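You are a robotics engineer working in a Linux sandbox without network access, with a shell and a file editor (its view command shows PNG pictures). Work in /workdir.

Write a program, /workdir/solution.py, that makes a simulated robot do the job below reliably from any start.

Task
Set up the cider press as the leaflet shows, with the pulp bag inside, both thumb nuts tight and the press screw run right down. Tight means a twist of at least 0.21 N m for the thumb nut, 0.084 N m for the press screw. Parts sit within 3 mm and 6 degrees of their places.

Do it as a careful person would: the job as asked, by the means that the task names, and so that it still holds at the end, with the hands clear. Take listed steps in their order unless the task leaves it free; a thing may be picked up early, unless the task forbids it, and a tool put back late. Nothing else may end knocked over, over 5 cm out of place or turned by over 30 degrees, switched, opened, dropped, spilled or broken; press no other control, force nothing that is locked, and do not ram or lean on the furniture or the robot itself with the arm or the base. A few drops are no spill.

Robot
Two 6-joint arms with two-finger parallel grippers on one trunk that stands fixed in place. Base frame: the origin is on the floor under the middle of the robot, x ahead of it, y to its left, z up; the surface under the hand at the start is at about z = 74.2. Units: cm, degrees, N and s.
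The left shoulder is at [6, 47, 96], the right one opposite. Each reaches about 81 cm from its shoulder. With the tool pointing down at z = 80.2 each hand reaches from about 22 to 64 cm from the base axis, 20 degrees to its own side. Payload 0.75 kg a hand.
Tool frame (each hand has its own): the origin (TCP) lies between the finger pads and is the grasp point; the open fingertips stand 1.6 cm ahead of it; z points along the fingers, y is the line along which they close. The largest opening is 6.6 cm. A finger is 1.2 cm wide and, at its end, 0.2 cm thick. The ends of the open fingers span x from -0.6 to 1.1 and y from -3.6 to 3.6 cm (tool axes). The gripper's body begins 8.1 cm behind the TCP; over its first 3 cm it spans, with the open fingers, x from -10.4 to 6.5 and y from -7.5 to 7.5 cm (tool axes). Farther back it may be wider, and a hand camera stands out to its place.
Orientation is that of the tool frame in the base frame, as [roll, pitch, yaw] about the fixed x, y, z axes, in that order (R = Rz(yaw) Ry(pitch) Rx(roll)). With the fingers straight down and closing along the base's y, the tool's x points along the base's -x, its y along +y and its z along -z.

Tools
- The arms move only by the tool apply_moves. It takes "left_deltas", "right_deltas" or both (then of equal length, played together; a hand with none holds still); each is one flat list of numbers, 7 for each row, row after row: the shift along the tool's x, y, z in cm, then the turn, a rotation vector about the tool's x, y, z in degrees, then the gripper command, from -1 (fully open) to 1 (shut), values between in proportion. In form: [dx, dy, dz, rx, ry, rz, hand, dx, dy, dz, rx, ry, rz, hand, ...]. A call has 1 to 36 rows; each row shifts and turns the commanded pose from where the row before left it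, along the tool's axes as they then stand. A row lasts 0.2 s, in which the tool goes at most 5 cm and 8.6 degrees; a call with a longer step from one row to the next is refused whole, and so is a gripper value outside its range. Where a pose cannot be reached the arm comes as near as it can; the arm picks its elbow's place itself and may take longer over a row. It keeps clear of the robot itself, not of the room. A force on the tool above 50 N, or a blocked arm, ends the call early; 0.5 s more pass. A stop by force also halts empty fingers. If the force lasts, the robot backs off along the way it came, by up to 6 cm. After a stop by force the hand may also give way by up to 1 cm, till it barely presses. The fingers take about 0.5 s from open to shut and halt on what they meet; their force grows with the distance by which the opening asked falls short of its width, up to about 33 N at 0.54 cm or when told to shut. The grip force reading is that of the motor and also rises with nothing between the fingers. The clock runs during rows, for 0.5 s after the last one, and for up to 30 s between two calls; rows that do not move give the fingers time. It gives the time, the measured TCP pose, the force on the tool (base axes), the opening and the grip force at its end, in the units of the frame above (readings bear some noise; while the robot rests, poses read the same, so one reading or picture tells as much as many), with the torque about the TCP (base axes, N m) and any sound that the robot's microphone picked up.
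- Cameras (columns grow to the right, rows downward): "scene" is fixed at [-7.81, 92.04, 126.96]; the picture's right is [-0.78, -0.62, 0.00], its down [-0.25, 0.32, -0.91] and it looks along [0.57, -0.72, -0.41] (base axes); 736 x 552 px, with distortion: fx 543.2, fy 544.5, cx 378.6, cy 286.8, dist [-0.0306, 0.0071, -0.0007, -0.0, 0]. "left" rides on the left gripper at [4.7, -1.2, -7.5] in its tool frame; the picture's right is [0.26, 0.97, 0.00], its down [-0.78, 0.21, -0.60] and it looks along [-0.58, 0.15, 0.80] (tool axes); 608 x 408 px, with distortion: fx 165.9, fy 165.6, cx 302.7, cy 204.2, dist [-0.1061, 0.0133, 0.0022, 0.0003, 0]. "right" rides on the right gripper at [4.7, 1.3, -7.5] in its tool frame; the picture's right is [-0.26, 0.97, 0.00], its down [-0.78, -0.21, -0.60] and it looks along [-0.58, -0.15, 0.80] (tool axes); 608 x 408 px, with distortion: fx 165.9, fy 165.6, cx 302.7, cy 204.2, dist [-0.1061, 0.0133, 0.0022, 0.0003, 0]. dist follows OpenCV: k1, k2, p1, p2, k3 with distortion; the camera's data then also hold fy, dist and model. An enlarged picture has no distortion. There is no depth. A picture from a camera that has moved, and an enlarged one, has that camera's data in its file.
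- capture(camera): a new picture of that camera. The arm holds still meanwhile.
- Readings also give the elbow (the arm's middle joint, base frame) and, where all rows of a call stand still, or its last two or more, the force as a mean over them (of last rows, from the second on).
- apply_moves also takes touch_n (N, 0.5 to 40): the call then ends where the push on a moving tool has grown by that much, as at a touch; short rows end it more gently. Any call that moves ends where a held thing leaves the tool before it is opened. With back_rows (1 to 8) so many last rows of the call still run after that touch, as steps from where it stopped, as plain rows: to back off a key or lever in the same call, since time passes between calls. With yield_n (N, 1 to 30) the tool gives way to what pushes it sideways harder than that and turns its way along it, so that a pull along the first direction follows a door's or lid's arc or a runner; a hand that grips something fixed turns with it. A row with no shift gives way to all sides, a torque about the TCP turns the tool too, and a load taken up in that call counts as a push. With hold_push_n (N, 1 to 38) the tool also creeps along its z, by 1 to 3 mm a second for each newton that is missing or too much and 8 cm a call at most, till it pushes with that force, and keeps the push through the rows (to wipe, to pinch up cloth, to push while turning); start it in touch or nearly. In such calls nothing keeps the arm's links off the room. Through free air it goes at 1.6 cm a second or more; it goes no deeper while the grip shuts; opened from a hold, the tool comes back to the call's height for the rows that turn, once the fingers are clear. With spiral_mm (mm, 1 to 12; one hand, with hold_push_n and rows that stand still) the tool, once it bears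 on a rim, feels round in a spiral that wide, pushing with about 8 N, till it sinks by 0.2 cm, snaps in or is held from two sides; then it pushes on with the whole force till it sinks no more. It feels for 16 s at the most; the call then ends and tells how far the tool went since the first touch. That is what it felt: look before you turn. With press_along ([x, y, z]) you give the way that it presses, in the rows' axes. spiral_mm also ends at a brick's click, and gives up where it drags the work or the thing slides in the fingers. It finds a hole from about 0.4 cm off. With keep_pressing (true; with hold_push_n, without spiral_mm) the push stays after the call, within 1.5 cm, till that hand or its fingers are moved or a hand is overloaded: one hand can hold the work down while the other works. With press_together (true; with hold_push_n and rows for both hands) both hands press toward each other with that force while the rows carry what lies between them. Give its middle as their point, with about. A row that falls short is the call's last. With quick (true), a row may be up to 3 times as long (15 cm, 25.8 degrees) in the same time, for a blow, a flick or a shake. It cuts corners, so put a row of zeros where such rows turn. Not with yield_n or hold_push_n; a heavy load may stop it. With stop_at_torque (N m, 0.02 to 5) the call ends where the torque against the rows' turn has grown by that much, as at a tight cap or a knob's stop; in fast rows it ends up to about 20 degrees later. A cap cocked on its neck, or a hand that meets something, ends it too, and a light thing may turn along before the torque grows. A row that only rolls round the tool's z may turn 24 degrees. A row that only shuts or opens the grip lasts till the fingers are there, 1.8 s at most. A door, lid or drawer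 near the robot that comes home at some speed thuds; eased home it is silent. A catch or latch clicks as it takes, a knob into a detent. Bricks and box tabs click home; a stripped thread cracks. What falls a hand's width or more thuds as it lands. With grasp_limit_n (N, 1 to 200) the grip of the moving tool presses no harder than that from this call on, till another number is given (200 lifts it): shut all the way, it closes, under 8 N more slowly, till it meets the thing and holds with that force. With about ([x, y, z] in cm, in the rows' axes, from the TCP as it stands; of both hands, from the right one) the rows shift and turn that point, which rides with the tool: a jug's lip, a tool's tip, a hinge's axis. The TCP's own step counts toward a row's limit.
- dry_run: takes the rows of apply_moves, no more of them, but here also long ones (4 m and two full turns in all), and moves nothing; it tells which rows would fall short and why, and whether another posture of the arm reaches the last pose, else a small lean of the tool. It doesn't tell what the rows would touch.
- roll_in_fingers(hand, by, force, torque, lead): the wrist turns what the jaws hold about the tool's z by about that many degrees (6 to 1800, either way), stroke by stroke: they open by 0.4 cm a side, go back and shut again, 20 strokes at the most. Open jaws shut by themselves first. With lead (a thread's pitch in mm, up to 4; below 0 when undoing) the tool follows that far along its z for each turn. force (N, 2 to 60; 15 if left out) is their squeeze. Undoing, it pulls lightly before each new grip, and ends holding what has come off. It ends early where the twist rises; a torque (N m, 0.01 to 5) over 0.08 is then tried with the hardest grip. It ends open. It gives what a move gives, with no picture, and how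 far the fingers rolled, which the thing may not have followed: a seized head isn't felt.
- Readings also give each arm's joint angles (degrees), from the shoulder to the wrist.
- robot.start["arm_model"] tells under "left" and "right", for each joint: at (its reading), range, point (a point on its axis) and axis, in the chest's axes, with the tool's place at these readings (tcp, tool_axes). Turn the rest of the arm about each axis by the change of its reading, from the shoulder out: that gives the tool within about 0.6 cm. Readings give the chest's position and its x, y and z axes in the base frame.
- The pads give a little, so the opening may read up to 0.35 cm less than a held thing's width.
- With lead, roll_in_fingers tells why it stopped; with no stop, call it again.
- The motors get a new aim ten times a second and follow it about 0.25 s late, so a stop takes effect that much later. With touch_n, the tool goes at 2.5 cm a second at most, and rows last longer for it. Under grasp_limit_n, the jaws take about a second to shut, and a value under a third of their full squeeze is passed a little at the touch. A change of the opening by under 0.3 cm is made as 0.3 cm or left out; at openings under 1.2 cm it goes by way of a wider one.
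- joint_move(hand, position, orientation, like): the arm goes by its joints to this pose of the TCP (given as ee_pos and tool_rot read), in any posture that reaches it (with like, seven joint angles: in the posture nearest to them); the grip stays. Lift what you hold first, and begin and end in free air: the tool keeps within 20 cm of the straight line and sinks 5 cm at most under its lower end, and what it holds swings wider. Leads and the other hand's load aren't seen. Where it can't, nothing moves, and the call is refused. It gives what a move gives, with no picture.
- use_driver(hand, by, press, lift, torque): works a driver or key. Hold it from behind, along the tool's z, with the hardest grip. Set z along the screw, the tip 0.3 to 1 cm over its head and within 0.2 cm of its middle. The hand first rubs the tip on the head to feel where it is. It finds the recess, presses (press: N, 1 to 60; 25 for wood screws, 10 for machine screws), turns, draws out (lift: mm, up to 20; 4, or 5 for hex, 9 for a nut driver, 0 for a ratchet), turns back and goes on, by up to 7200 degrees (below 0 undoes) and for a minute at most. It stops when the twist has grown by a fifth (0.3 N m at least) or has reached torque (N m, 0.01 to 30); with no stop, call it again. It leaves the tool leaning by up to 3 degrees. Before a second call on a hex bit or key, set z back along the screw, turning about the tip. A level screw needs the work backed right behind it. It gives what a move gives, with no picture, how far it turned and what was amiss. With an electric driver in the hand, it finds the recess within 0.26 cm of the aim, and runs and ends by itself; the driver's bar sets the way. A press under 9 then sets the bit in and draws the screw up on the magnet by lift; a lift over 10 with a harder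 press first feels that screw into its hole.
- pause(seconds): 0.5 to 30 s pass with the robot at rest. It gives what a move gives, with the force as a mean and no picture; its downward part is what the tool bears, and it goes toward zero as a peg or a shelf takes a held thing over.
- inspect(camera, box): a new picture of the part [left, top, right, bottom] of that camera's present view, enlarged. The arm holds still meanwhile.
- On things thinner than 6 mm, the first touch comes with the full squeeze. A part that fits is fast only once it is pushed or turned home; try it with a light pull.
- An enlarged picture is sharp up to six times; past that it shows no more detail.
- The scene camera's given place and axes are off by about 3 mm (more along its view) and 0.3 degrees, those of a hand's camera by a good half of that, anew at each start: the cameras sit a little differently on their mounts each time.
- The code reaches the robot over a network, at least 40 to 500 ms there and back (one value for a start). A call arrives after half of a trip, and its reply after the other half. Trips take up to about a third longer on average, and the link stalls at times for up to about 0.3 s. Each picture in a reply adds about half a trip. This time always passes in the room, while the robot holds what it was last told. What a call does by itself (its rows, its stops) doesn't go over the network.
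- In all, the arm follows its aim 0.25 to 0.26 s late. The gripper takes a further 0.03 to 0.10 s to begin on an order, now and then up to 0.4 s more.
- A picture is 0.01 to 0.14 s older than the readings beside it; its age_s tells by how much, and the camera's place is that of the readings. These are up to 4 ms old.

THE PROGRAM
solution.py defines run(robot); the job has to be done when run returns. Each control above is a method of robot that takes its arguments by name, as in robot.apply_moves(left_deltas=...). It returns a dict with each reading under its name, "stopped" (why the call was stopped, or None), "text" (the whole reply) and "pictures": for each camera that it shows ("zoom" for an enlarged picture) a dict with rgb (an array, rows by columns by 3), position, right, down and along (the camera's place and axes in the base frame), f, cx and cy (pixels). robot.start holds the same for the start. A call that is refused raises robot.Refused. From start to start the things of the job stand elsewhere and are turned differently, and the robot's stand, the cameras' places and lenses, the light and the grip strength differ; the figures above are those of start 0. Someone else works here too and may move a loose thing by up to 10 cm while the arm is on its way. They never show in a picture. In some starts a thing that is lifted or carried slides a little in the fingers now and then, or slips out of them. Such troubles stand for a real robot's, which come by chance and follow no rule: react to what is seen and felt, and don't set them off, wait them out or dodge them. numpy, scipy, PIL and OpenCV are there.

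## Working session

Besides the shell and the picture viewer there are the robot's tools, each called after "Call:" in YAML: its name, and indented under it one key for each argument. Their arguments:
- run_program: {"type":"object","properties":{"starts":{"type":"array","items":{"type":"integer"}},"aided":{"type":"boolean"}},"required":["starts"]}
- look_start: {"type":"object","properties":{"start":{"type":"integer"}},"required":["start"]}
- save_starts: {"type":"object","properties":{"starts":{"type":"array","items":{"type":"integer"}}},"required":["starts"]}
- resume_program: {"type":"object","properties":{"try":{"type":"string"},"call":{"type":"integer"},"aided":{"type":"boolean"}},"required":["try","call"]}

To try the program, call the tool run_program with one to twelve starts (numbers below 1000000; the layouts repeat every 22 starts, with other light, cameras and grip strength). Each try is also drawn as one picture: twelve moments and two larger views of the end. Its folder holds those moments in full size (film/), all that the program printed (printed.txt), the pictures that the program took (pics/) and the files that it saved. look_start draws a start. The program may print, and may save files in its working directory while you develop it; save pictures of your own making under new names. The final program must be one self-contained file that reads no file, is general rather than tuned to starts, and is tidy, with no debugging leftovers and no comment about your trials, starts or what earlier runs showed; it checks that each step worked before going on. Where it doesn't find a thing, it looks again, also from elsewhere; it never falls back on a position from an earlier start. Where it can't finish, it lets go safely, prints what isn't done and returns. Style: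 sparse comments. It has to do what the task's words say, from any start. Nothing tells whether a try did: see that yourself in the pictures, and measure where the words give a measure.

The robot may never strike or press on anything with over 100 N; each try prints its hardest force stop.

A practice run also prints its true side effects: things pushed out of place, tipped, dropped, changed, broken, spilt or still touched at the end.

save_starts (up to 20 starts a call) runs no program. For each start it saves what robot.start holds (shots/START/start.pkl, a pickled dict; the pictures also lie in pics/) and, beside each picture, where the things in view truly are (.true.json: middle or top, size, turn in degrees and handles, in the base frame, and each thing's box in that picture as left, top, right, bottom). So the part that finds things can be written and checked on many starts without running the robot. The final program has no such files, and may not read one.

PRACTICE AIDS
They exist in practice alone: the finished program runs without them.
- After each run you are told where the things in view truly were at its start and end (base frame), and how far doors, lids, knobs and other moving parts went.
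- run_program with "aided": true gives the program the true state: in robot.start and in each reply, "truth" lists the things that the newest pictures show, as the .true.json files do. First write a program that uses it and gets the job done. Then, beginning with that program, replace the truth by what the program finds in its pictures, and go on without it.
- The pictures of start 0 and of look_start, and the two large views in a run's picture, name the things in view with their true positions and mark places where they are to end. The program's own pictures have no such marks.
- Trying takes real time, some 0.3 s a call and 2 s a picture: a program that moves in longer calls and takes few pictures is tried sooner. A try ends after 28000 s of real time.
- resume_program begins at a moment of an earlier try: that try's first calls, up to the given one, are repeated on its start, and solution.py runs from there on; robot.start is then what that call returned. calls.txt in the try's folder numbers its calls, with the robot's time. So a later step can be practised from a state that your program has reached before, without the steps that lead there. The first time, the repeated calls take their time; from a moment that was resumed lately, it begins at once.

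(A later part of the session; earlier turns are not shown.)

```bash
cd /workdir && wc -l src/*.py dev/*.py && cat src/a_geom.py src/b_solid.py src/c_view.py
```

```text
   102 src/a_geom.py
   113 src/b_solid.py
   157 src/c_view.py
   102 src/d_parts.py
   180 src/e_belief.py
   257 src/f_arm.py
   114 src/g_find.py
   232 src/h_bench.py
   346 src/i_hands.py
   112 src/j_job.py
    67 dev/basefit.py
     5 dev/build.py
    20 dev/dbg.py
    47 dev/dims.py
    11 dev/ed.py
    55 dev/fake.py
    98 dev/harness.py
    64 dev/kin.py
     8 dev/m_a.py
     5 dev/m_b.py
    23 dev/m_step.py
    44 dev/m_survey.py
    14 dev/mont.py
     3 dev/off.py
    12 dev/rp.py
     8 dev/sv.py
    33 dev/vis0.py
  2232 total
import cv2
import numpy as np
from scipy.linalg import block_diag
from scipy.spatial import ConvexHull
from scipy.spatial.transform import Rotation

UP = np.array([0.0, 0.0, 1.0])
RAD = np.pi / 180


class Trouble(Exception):
    pass


class Dropped(Trouble):
    pass


# ---------------------------------------------------------------- geometry (cm, degrees)

def norm(v):
    return float(np.linalg.norm(v))


def unit(v):
    v = np.asarray(v, float)
    return v / max(norm(v), 1e-12)


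def flat(v):
    return np.array([v[0], v[1], 0.0])


def turn(v):
    return cv2.Rodrigues(np.asarray(v, float) * RAD)[0]


def turn_of(R):
    return Rotation.from_matrix(R).as_rotvec() / RAD


def rz(a):
    return turn([0, 0, a])


def heading(v):
    return float(np.arctan2(v[1], v[0]) / RAD)


def bearing(a):
    return np.array([np.cos(a * RAD), np.sin(a * RAD), 0.0])


def wrap(a, period=360):
    return (a + period / 2) % period - period / 2


def angle(a, b):
    return float(np.arccos(np.clip(unit(a) @ unit(b), -1, 1)) / RAD)


def frame(R=None, p=(0, 0, 0)):
    T = np.eye(4)
    if R is not None:
        T[:3, :3] = R
    T[:3, 3] = p
    return T


def shift(x=0.0, y=0.0, z=0.0):
    return frame(None, (x, y, z))


def moved(T, d):
    return frame(T[:3, :3], T[:3, 3] + d)


def inv(T):
    return frame(T[:3, :3].T, -T[:3, :3].T @ T[:3, 3])


def at(T, P):
    return np.asarray(P, float) @ T[:3, :3].T + T[:3, 3]


def nudge(T, d):
    return frame(turn(d[3:]) @ T[:3, :3], T[:3, 3] + d[:3])


def gap(A, B):
    return np.r_[B[:3, 3] - A[:3, 3], turn_of(B[:3, :3] @ A[:3, :3].T)]


def axes(z, x):
    z = unit(z)
    x = unit(np.asarray(x, float) - z * (z @ x))
    return np.c_[x, np.cross(z, x), z]


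def upright(R):
    u, _, vt = np.linalg.svd(R)
    return u @ vt


# ---------------------------------------------------------------- solids

NOTHING, DARK, HOLE, SHINY, STEEL, WOOD, RED, BRASS, CLOTH, RACK, UNKNOWN = range(11)
# Brightness rank of each material; the sign of an edge is trusted where ranks differ by 2 or more.
RANK = np.array([3, 1, -1, 3, np.nan, 2, 2, np.nan, 2.5, 1, np.nan])


class Solid:
    """A convex solid with convex holes, given in its own frame T within a part."""

    def __init__(self, material, T=None, holes=(), traced=True, creases=False):
        self.material, self.holes, self.traced, self.creases = material, holes, traced, creases
        self.T = np.eye(4) if T is None else T
        self.back = inv(self.T)

    def cast(self, eye, D):
        t0, t1 = self.span(at(self.back, eye), D @ self.T[:3, :3])
        t0 = np.maximum(t0, 0)
        material = np.full(len(D), self.material)
        hit = np.flatnonzero(t0 < t1)
        for hole in self.holes if len(hit) else ():
            s0, s1 = hole.span(at(hole.back, eye), D[hit] @ hole.T[:3, :3])
            inside = (s0 <= t0[hit]) & (s1 > t0[hit])
            t0[hit[inside]] = s1[inside]
            material[hit[inside]] = hole.material
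        return np.where(t0 < t1, t0, np.inf), material


def plane_span(N, b, eye, D):
    rate = D @ N.T
    rate[np.abs(rate) < 1e-9] = 1e-9
    t = (b - N @ eye) / rate
    return np.where(rate < 0, t, -np.inf).max(1), np.where(rate > 0, t, np.inf).min(1)


class Hull(Solid):
    def __init__(self, points, material, **kw):
        super().__init__(material, **kw)
        self.points = np.asarray(points, float)
        planes = np.unique(ConvexHull(self.points).equations.round(6), axis=0)
        self.N, self.b = planes[:, :3], -planes[:, 3]
        self.lines = []

    def span(self, eye, D):
        return plane_span(self.N, self.b, eye, D)

    def distance(self, P):
        return (at(self.back, P) @ self.N.T - self.b).max(1)

    def outline(self, eye):
        return self.lines


class Prism(Hull):
    def __init__(self, corners, z0, z1, material, **kw):
        low, high = (np.c_[corners, np.full(len(corners), z)] for z in (z0, z1))
        super().__init__(np.r_[low, high], material, **kw)
        self.lines = [np.array(pair) for A, B in ((high, np.roll(high, 1, 0)), (low, np.roll(low, 1, 0)), (low, high))
                      for pair in zip(A, B)]


def block(x, y, z0, z1, material, **kw):
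    x0, x1 = x if isinstance(x, tuple) else (-x, x)
    y0, y1 = y if isinstance(y, tuple) else (-y, y)
    return Prism([(x0, y0), (x1, y0), (x1, y1), (x0, y1)], z0, z1, material, **kw)


def circle(r, n, z=0.0):
    a = np.arange(n) * 2 * np.pi / n
    return np.c_[r * np.cos(a), r * np.sin(a), np.full(n, z)]


class Rod(Solid):
    def __init__(self, r, z0, z1, material, **kw):
        super().__init__(material, **kw)
        self.r, self.z0, self.z1 = r, z0, z1
        self.points = np.r_[circle(r, 12, z0), circle(r, 12, z1)]

    def span(self, eye, D):
        t0, t1 = plane_span(np.array([UP, -UP]), np.array([self.z1, -self.z0]), eye, D)
        a, b = (D[:, :2] ** 2).sum(1) + 1e-12, D[:, :2] @ eye[:2]
        root = b * b - a * (eye[:2] @ eye[:2] - self.r ** 2)
        half = np.sqrt(np.maximum(root, 0))
        return np.maximum(t0, (-b - half) / a), np.where(root > 0, np.minimum(t1, (-b + half) / a), -np.inf)

    def distance(self, P):
        x, y, z = at(self.back, P).T
        return np.maximum(np.hypot(x, y) - self.r, np.maximum(z - self.z1, self.z0 - z))

    def outline(self, eye):
        lines = [np.r_[c, c[:1]] for c in (circle(self.r, 96, self.z1), circle(self.r, 96, self.z0))]
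        d = norm(eye[:2])
        if self.z1 - self.z0 < 0.15:
            return lines[:1]
        if d > self.r:
            for side in (-1, 1):
                p = self.r * bearing(heading(eye) + side * np.arccos(self.r / d) / RAD)
                lines.append(np.array([p + self.z0 * UP, p + self.z1 * UP]))
        return lines


def first_hit(placed, eye, D):
    """Distance, material and owner of what each ray meets first among (solids, pose, scale)."""
    near, material, owner = np.full(len(D), np.inf), np.full(len(D), NOTHING), np.full(len(D), -1)
    for k, (solids, T, scale) in enumerate(placed):
        e, d = at(inv(T), eye) / scale, D @ T[:3, :3] / scale
        for solid in solids:
            t, m = solid.cast(e, d)
            closer = t < near
            near[closer], material[closer], owner[closer] = t[closer], m[closer], k
    return near, material, owner


# ---------------------------------------------------------------- pictures

class View:
    """One picture; T is the camera's pose (right, down, along)."""

    def __init__(self, picture):
        self.rgb = picture["rgb"]
        self.f = np.array([picture["f"], picture.get("fy", picture["f"])], float)
        self.c = np.array([picture["cx"], picture["cy"]], float)
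        self.dist = np.array(picture.get("dist", [0] * 5), float)
        self.T = frame(upright(np.c_[picture["right"], picture["down"], picture["along"]]), picture["position"])
        self.size = np.array(self.rgb.shape[1::-1])
        smooth = cv2.GaussianBlur(self.rgb.astype(np.float32), (0, 0), 0.7)
        self.gx, self.gy = cv2.Sobel(smooth, -1, 1, 0, scale=0.125), cv2.Sobel(smooth, -1, 0, 1, scale=0.125)
        self.maps = {}

    def project(self, P):
        Q = (np.asarray(P, float) - self.T[:3, 3]) @ self.T[:3, :3]
        z = np.maximum(Q[..., 2], 0.05)
        x, y = Q[..., 0] / z, Q[..., 1] / z
        r2 = np.minimum(x * x + y * y, 30)
        k1, k2, p1, p2, _ = self.dist
        k = 1 + r2 * (k1 + r2 * k2)
        return np.stack([x * k + 2 * p1 * x * y + p2 * (r2 + 2 * x * x),
                         y * k + p1 * (r2 + 2 * y * y) + 2 * p2 * x * y], -1) * self.f + self.c

    def slopes(self, P):
        uv = self.project(P)
        return uv, np.stack([(self.project(P + 1e-4 * e) - uv) * 1e4 for e in np.eye(3)], -1)

    def rays(self, uv):
        K = np.array([[self.f[0], 0, self.c[0]], [0, self.f[1], self.c[1]], [0, 0, 1]])
        xy = cv2.undistortPointsIter(np.asarray(uv, float).reshape(-1, 1, 2), K, self.dist, None, None, (3, 30, 1e-6))
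        D = np.c_[xy[:, 0], np.ones(len(xy))] @ self.T[:3, :3].T
        return D / np.linalg.norm(D, axis=1)[:, None]

    def on_level(self, uv, z):
        D = self.rays(uv)
        return self.T[:3, 3] + D * ((z - self.T[2, 3]) / np.minimum(D[:, 2], -1e-3))[:, None]

    def inside(self, uv, margin=3):
        return np.all((uv > margin) & (uv < self.size - 1 - margin), -1)

    @staticmethod
    def sample(image, uv):
        grid = np.asarray(uv, np.float32)
        out = cv2.remap(image, grid.reshape(len(grid), -1, 2), None, cv2.INTER_LINEAR, borderMode=cv2.BORDER_CONSTANT)
        return out.reshape(grid.shape[:-1] + image.shape[2:])

    @staticmethod
    def response(gx, gy, nx, ny, sign):
        across, along = gx * nx + gy * ny, gy * nx - gx * ny
        mean = np.full(3, 1 / 3, np.float32)
        size = np.sqrt(across ** 2 @ mean) - 0.8 * np.sqrt(along ** 2 @ mean)
        return np.where(sign * (across @ mean) >= 0, np.maximum(size, 0), 0)

    def edge_map(self, direction, sign, slack, mask=1):
        """How well an edge with its normal in one of 16 directions is matched near each pixel."""
        if sign < 0:
            direction, sign = direction + 8, 1
        key = (direction % (16 if sign else 8), sign, slack)
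        if key not in self.maps:
            n = bearing(22.5 * key[0]).astype(np.float32)
            r = self.response(self.gx, self.gy, n[0], n[1], sign)
            r = cv2.dilate(mask * r / (r + 5), cv2.getStructuringElement(cv2.MORPH_ELLIPSE, (2 * slack + 1,) * 2))
            self.maps[key] = cv2.GaussianBlur(r, (0, 0), 0.4 + 0.5 * slack)
        return self.maps[key]


class Trace:
    """Points on the visible edges of placed[index], as the view should show them."""

    def __init__(self, view, placed, index, spacing=4.0):
        solids, T, scale = placed[index]
        eye = view.T[:3, 3]
        local_eye = at(inv(T), eye) / scale
        points, tangents, line_ids, creases = [], [], [], []
        for solid in [s for top in solids for s in (top, *top.holes) if s.traced]:
            for line in solid.outline(at(solid.back, local_eye)):
                line = at(solid.T, line)
                run = np.r_[0, np.cumsum(np.linalg.norm(np.diff(line, axis=0), axis=1))]
                depth = max(np.linalg.norm(line - local_eye, axis=1).mean(), 4)
                n = int(np.clip(run[-1] * view.f[0] / depth / spacing, 1, 40 if len(line) == 2 else 120))
                s = (np.arange(n) + 0.5) / n * run[-1]
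                points.append(np.stack([np.interp(s, run, line[:, k]) for k in range(3)], 1))
                tangents.append(np.diff(line, axis=0)[np.searchsorted(run, s) - 1])
                line_ids.append(len(points) * 8 + (np.zeros(n, int) if len(line) == 2 else np.arange(n) * 4 // n))
                creases.append(np.full(n, solid.creases))
        p, t, line_id, crease = (np.concatenate(a) for a in (points, tangents, line_ids, creases))
        P = at(T, p * scale)
        uv, J = view.slopes(P)
        t = t @ T[:3, :3].T
        along = np.einsum("nij,nj->ni", J, t / np.linalg.norm(t, axis=1)[:, None])
        length = np.linalg.norm(along, axis=1) + 1e-9
        normal = np.c_[along[:, 1], -along[:, 0]] / length[:, None]
        far = np.linalg.norm(P - eye, axis=1)
        keep = view.inside(uv) & ((P - eye) @ view.T[:3, 2] > 0.42 * far) & (length > 0.15 * view.f[0] / far)
        p, P, uv, normal, far, line_id, crease = (a[keep] for a in (p, P, uv, normal, far, line_id, crease))
        sign = np.zeros(len(p))
        keep = np.zeros(len(p), bool)
        sides = np.zeros((2, len(p)), int)
        if len(p):
            D = np.r_[(P - eye) / far[:, None], view.rays(np.r_[uv + 1.2 * normal, uv - 1.2 * normal])]
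            near, material, _ = (a.reshape(3, -1) for a in first_hit(placed, eye, D))
            sides = material[1:]
            with np.errstate(invalid="ignore"):
                step = RANK[sides[0]] - RANK[sides[1]]
                sign = np.where(np.abs(step) >= 2, np.sign(step), 0)
                jump = np.abs(near[1] - near[2]) > 1.5
            keep = (near[0] > far - 0.12) & (sides != UNKNOWN).all(0)
            keep &= (sides[0] != sides[1]) | crease | (jump & (sides[0] == WOOD))
        self.view = view
        self.p, self.uv, self.normal, self.far, self.sign, self.line = (
            a[keep] for a in (p, uv, normal, far, sign, line_id))
        self.sides = sides[:, keep]

    def __len__(self):
        return len(self.p)

    def best_shift(self, spread, slack):
        """The shift in pixels, likely under the covariance spread, that lays the points best on edges."""
        reach = int(min(3.5 * np.sqrt(spread.diagonal().max()), 200)) + 2
        score = np.zeros((2 * reach + 1,) * 2, np.float32)
        w, h = self.view.size
        picks = range(0, len(self), max(1, len(self) // 200))
        for i in picks:
            m = self.view.edge_map(int(round(heading(self.normal[i]) / 22.5)), int(self.sign[i]), slack)
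            u, v = np.round(self.uv[i]).astype(int) - reach
            u0, v0, u1, v1 = max(u, 0), max(v, 0), min(u + 2 * reach + 1, w), min(v + 2 * reach + 1, h)
            score[v0 - v:v1 - v, u0 - u:u1 - u] += m[v0:v1, u0:u1]
        shifts = np.mgrid[-reach:reach + 1, -reach:reach + 1][::-1].reshape(2, -1).T
        unlikely = (shifts @ np.linalg.inv(spread + np.eye(2)) * shifts).sum(1)
        return shifts[np.argmax(score.ravel() / len(picks) - 0.008 * unlikely)].astype(float)

    def search(self, reach):
        """The four strongest edges across each point: their offsets and strengths."""
        offsets = np.arange(-reach, reach + 0.25, 0.5)
        grid = self.uv[:, None] + offsets[:, None] * self.normal[:, None]
        side = np.c_[-self.normal[:, 1], self.normal[:, 0]][:, None]
        gx, gy = (sum(self.view.sample(g, grid + k * side) for k in (-1.3, 0, 1.3)) / 3
                  for g in (self.view.gx, self.view.gy))
        r = self.view.response(gx, gy, self.normal[:, 0, None, None], self.normal[:, 1, None, None], self.sign[:, None])
        a, b, c = r[:, :-2], r[:, 1:-1], r[:, 2:]
        peak = np.where((b >= a) & (b > c) & (b > 1.2), b, 0)
        place = offsets[1:-1] + 0.25 * (a - c) / np.minimum(a - 2 * b + c, -1e-6)
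        order = np.argsort(-peak, 1)[:, :4]
        self.strength = np.take_along_axis(peak, order, 1)
        self.offset = np.where(self.strength > 0, np.take_along_axis(place, order, 1), 1e3)

    def misses(self, uv, sigma):
        """For points now seen at uv: the way to the likeliest edge, and how far to trust it."""
        d = self.offset - ((uv - self.uv) * self.normal).sum(1)[:, None]
        merit = self.strength / (self.strength + 6) * np.exp(-0.5 * np.minimum((d / sigma) ** 2, 60))
        k = merit.argmax(1)[:, None]
        return np.take_along_axis(d, k, 1)[:, 0], np.take_along_axis(merit, k, 1)[:, 0]
```

```bash
cd /workdir && cat src/d_parts.py src/e_belief.py
```

```text
# ---------------------------------------------------------------- the kit, for a beam 26 cm long

POST, POST_TOP, STUD_TOP, RING_TOP, POCKET_FLOOR, RIM = 11.11, 16.0, 18.72, 4.76, 2.5, 9.1
STAVE_LENGTH, HOOP_HEIGHT, BEAM_HEIGHT, NUT_HEIGHT, SCREW_LENGTH = 11.55, 1.86, 1.5, 1.35, 9.6
POCKETS = [frame(rz(108 + 36 * k), 5.327 * bearing(18 + 36 * k)) for k in range(10)]
SLOTS = [shift(5.4 * (k // 2 - 2), 3.84 * (-1) ** k, 1.0) for k in range(10)]


def base_solids():
    def wall(z0, z1, material, mouths=(), **kw):
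        inner = Prism(circle(4.704, 10)[:, :2], z0 - 1, z1 + 1, DARK, traced=False)
        return Prism(circle(6.515, 10)[:, :2], z0, z1, material, holes=[inner, *mouths], **kw)

    throat = RING_TOP - 0.22
    funnel = [(a * (1.293 + e), b * (0.517 + e), throat + e) for a in (-1, 1) for b in (-1, 1) for e in (-0.01, 0.24)]
    top = wall(throat, RING_TOP, SHINY, [Hull(funnel, SHINY, T=T, traced=False) for T in POCKETS])
    top.lines = top.lines[:10] + Prism(circle(4.704, 10)[:, :2], 0, RING_TOP, DARK).lines[:10]
    top.lines += [at(T, line) for T in POCKETS for line in block(1.293, 0.517, 0, throat, HOLE).lines[:4]]
    solids = [top, wall(2, throat, DARK, traced=False),
              Rod(9.293, 3.87, 3.97, DARK, holes=[Rod(9.04, 0, 9, DARK, traced=False)]),
              Rod(9.1, 1.9, 3.87, DARK, holes=[Rod(8.9, 2.3, 9, DARK, traced=False)], traced=False),
              Rod(8.0, 0, 2, DARK, traced=False), block(13.0, 2.257, 0, 1.66, DARK)]
    for side in (-1, 1):
        T = shift(side * POST)
        solids += [Rod(0.677, 2.4, POST_TOP, STEEL, T=T), Rod(0.389, POST_TOP, STUD_TOP, STEEL, T=T),
                   Rod(1.1, 1.66, 2.4, DARK, T=T, traced=False),
                   block(1.3, 1.2, 2.1, 3.8, UNKNOWN, T=shift(y=side * 10.2), traced=False)]
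    return solids


def stave_solids():
    return [block(1.26, 0.48, 0, STAVE_LENGTH, WOOD, creases=True)]


def rack_solids():
    return [block(13.45, 6.0, 0, 1.03, RACK)] + [block(13.45, 1.22, 1.03, 2.6, RACK, T=shift(y=y)) for y in (-3.84, 3.84)]


def hoop_solids():
    flange = HOOP_HEIGHT - 0.23
    return [Rod(6.45, flange, HOOP_HEIGHT, STEEL, holes=[Rod(4.85, flange - 0.001, HOOP_HEIGHT + 0.001, STEEL)]),
            Rod(6.45, 0, flange, STEEL, holes=[Rod(6.2, -1, 9, HOLE, traced=False)])]


def bag_solids():
    return [Rod(4.24, 0.4, 8.65, CLOTH), Rod(3.97, 8.65, 9.6, CLOTH), Rod(0.92, 10.25, 10.72, RED),
            Rod(0.78, 9.6, 11.6, CLOTH, traced=False), Rod(1.1, 11.6, 11.87, CLOTH)]


def plate_solids():
    return [Rod(4.575, 0, 0.77, DARK, creases=True), Rod(2.14, 0.77, 2.7, DARK, creases=True)]


def beam_solids():
    holes = [Rod(0.455, -0.001, BEAM_HEIGHT + 0.001, HOLE, T=shift(x)) for x in (-POST, POST)]
    bore = [Rod(0.72, BEAM_HEIGHT, 1.64, HOLE), Rod(0.92, 1.64, 1.841, BRASS, traced=False)]
    return [block(13.0, 1.459, 0, BEAM_HEIGHT, RED, holes=holes, creases=True),
            Rod(1.33, BEAM_HEIGHT, 1.84, BRASS, holes=bore)]


def nut_solids():
    return [Rod(1.45, 0, NUT_HEIGHT, BRASS, holes=[Rod(0.43, -0.001, NUT_HEIGHT + 0.001, HOLE)], creases=True)]


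def screw_solids():
    return [Rod(0.52, -SCREW_LENGTH, -1.09, STEEL), Rod(1.3, -1.09, 1.09, RED, creases=True),
            Rod(0.365, -4.3, 4.3, STEEL, T=frame(turn([0, 90, 0])))]


def holder_solids():
    return [block(3.21, 3.21, 0, 3.73, RACK, holes=[Rod(0.71, 3.6, 3.731, HOLE)])]


def finger_solids(opening):
    return [Hull((FINGER + [0, opening / 2, 0]) * [1, side, 1], UNKNOWN, traced=False) for side in (1, -1)]


def body_solids():
    far = [(-10.4, -9.6), (-11.6, -12.5), (-7.7, -14.5), (-6.35, -11.4), (-2, -12), (-2, -15)]
    near = [(6.5, -8.5), (5.5, -6.9), (3, -8.5), (3, -11)]
    cameras = [Hull([(x, y, z) for x, z in corners for y in (-2.6, 2.6)], UNKNOWN) for corners in (far, near)]
    return [block(3, 7.5, -11, -7.95, UNKNOWN), block(3, 4, -22, -11, UNKNOWN)] + cameras


def cloud(solids, spacing=1.0):
    """Points spread through the solids, their corners among them."""
    points = []
    for solid in solids:
        P = at(solid.T, solid.points)
        i, j = np.triu_indices(len(P), 1)
        points += [P] + [P[i] + (P[j] - P[i]) * t for t in np.arange(1, 12) / 12]
    P = np.concatenate(points)
    return P[np.unique(np.round(P / spacing), axis=0, return_index=True)[1]]


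FINGER = np.array([(-0.6, -0.1, 1.65), (1.0, -0.1, 1.65), (-0.6, 0.3, 1.65), (1.0, 0.3, 1.65), (3, 0, -4.6),
                   (3, 2.1, -4.6), (3, 0, -5.6), (3, 2.4, -5.6), (-3, 0.2, -5.5), (-3, 2.6, -5.5),
                   (2.1, 0.3, -8), (2.1, 2.8, -8), (-2, 0.3, -8), (-2, 2.8, -8)])
BODY = body_solids()
FINGER_CLOUD, BODY_CLOUD = cloud(finger_solids(0)[:1]), cloud(BODY, 1.5)


# ---------------------------------------------------------------- what is known

def twists(R, p):
    """Twists about the origin for shifts along the columns of R and turns about them through p."""
    return np.block([[R, np.cross(p, R.T).T * RAD], [np.zeros((3, 3)), R]])


class Belief:
    """A Kalman filter over the arms' errors, the table's height, the kit's scale and the parts' poses."""

    def __init__(self, table):
        self.x, self.P = np.array([table, 1.0]), np.diag([0.8, 0.04]) ** 2
        self.parts, self.arms = [], []

    table = property(lambda self: self.x[0])
    scale = property(lambda self: self.x[1])

    def grow(self, sigma):
        slot = slice(len(self.x), len(self.x) + len(sigma))
        self.x, self.P = np.pad(self.x, (0, len(sigma))), np.pad(self.P, (0, len(sigma)))
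        self.fade(slot, 0, sigma)
        return slot

    def fade(self, slot, keep, sigma):
        self.x[slot] *= keep
        self.P[slot] *= keep
        self.P[:, slot] *= keep
        self.P[slot, slot] += np.diag(np.square(sigma)) * (1 - keep ** 2)

    def placed(self, arm):
        others = [other for other in self.arms if other is not arm]
        return ([(part.solids, part.pose(), self.scale) for part in self.parts if part.known]
                + [(finger_solids(arm.opening) + BODY[:1], arm.pose(), 1)]
                + [(finger_solids(other.opening) + BODY, other.pose(), 1) for other in others])

    def trace(self, arm, view, parts):
        view.T = arm.camera()
        placed, known = self.placed(arm), [part for part in self.parts if part.known]
        traces = {part: Trace(view, placed, known.index(part)) for part in parts}
        return {part: trace for part, trace in traces.items() if len(trace) >= 8}

    def slopes(self, arm, part, trace):
        """The trace's pixels, their slopes in a shift, a turn and the scale, and those seven's in the state."""
        T = part.pose()
        P = at(T, trace.p * self.scale)
        uv, J = trace.view.slopes(P)
        middle = P.mean(0)
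        spin = np.cross((P - middle)[:, None], J) * RAD
        growth = J @ (P - T[:3, 3])[:, :, None] / self.scale
        G = twists(np.eye(3), -middle) @ (part.twist() - arm.camera_twist())
        return uv, np.concatenate([J, spin, growth], 2), np.r_[G, np.eye(1, len(self.x), 1)]

    def solve(self, prior, terms):
        G = np.concatenate([G for G, _, _ in terms])
        H = block_diag(*[H for _, H, _ in terms])
        b = np.concatenate([b for _, _, b in terms])
        gain = self.P @ G.T @ np.linalg.inv(np.eye(len(G)) + H @ G @ self.P @ G.T)
        self.x = prior + gain @ (b + H @ G @ (self.x - prior))
        return self.P - gain @ H @ G @ self.P

    def align(self, arm, view, traces, prior):
        """Shifts each part bodily onto its edges; gives the pixels that its points may still be off."""
        terms, left = [], 1.0
        for part, trace in traces.items():
            _, J, G = self.slopes(arm, part, trace)
            C, mean = G @ self.P @ G.T, J.mean(0)
            rest = np.sqrt(np.einsum("nij,jk,nik->", J - mean, C, J - mean) / len(J) / 2)
            found = trace.best_shift(mean @ C @ mean.T, int(np.clip(0.7 * rest, 1, 6)))
            terms.append((G, mean.T @ mean, mean.T @ found))
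            left = max(left, rest)
        self.solve(prior, terms)
        return min(left, 8)

    def term(self, arm, part, trace, sigma):
        uv, J, G = self.slopes(arm, part, trace)
        miss, merit = trace.misses(uv, sigma)
        A = np.einsum("ni,nij->nj", trace.normal, J)
        _, line, count = np.unique(trace.line, return_inverse=True, return_counts=True)
        noise = 0.3 ** 2 + (0.012 * trace.view.f[0] / trace.far) ** 2
        weight = merit / noise / (1 + count[line] / 4)
        H, b = A.T @ (A * weight[:, None]), A.T @ (miss * weight)
        sight = unit(at(part.pose(), trace.p.mean(0)) - trace.view.T[:3, 3])
        floor = block_diag(0.02 ** 2 * np.eye(3) + 0.12 ** 2 * np.outer(sight, sight), 0.25 ** 2 * np.eye(3), 0.002 ** 2)
        limit = np.linalg.inv(np.eye(7) + H @ floor)
        return G, limit @ H, limit @ b

    def observe(self, arm, view, parts, needed=0.4):
        """Fits the parts to the picture; gives for each the share of its edges that were found."""
        prior, shares = self.x.copy(), dict.fromkeys(parts, 0.0)
        traces = self.trace(arm, view, parts)
        if not traces:
            return shares
        fine = 0.7 + 0.025 * view.f[0] / min(trace.far.mean() for trace in traces.values())
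        rough = max(self.align(arm, view, traces, prior), 1.5 * fine)
        for sigmas in ([rough] * 2 + [np.sqrt(rough * fine)] * 3, [1.3 * fine] * 2 + [fine] * 2):
            traces = self.trace(arm, view, parts)
            for trace in traces.values():
                trace.search(int(2.5 * sigmas[0]) + 2)
            for sigma in sigmas if traces else ():
                view.T = arm.camera()
                P = self.solve(prior, [self.term(arm, part, trace, sigma) for part, trace in traces.items()])
        view.T = arm.camera()
        for part, trace in traces.items():
            shares[part] = float(np.mean(trace.misses(view.project(at(part.pose(), trace.p * self.scale)), fine)[1] > 0.2))
        found = [part for part in traces if shares[part] >= needed]
        if found and len(found) == len(traces):
            self.P = (P + P.T) / 2
            return shares
        self.x = prior
        return {**shares, **self.observe(arm, view, found, needed)}

    def best_fit(self, arm, view, parts, slot, guesses):
        """Fits the parts from several changes to the slot, or to its last angle, and keeps the best fit."""
        x, P = self.x, self.P
        best = (0.39, x, P)
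        for guess in guesses:
            self.x, self.P = x.copy(), P.copy()
            self.x[slot][-np.size(guess):] += guess
            best = max(best, (self.observe(arm, view, parts)[parts[0]], self.x, self.P), key=lambda fit: fit[0])
            if best[0] > 0.85:
                break
        share, self.x, self.P = best
        return share


class Part:
    """A thing whose pose is held against its parent: a hand, another part or, for None, the table."""

    def __init__(self, belief, name, solids, level=0.0, period=0, rest=np.eye(4)):
        self.belief, self.name, self.solids = belief, name, solids
        self.level, self.period, self.rest = level, period, rest
        self.points = cloud(solids)
        self.slot = belief.grow(np.zeros(6))
        self.parent, self.start, self.known = None, np.eye(4), False
        belief.parts.append(self)

    def put(self, parent, T, sigma):
        self.parent, self.start, self.known = parent, T, True
        self.belief.fade(self.slot, 0, np.zeros(6))
        self.doubt(sigma)

    def doubt(self, sigma):
        """Widens the pose's spread; in a hand, the part turns about the fingers."""
        A = twists(np.eye(3), -self.start[:3, 3] * (self.parent in self.belief.arms))
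        self.belief.P[self.slot, self.slot] += A @ np.diag(np.square(sigma)) @ A.T

    def local(self):
        return nudge(self.start, self.belief.x[self.slot])

    def ground(self):
        return shift(z=self.belief.table) if self.parent is None else self.parent.pose()

    def pose(self):
        return self.ground() @ self.local()

    def twist(self):
        if self.parent is None:
            J = np.zeros((6, len(self.belief.x)))
            J[2, 0] = 1
        else:
            J = self.parent.twist()
        J[:, self.slot] = twists(self.ground()[:3, :3], self.pose()[:3, 3])
        return J

    def sized(self, T):
        return frame(T[:3, :3], T[:3, 3] * self.belief.scale)

    def point(self, x=0.0, y=0.0, z=0.0):
        return at(self.pose(), np.array([x, y, z]) * self.belief.scale)

    def body(self, T=None):
        return at(self.pose() if T is None else T, self.points * self.belief.scale)

    def distance(self, P, T=None):
        local = at(inv(self.pose() if T is None else T), P) / self.belief.scale
        box = np.maximum(local - self.points.max(0), self.points.min(0) - local).max(1)
        near = local[box < 5]
        return self.belief.scale * (min(solid.distance(near).min() for solid in self.solids) if len(near) else box.min())
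```

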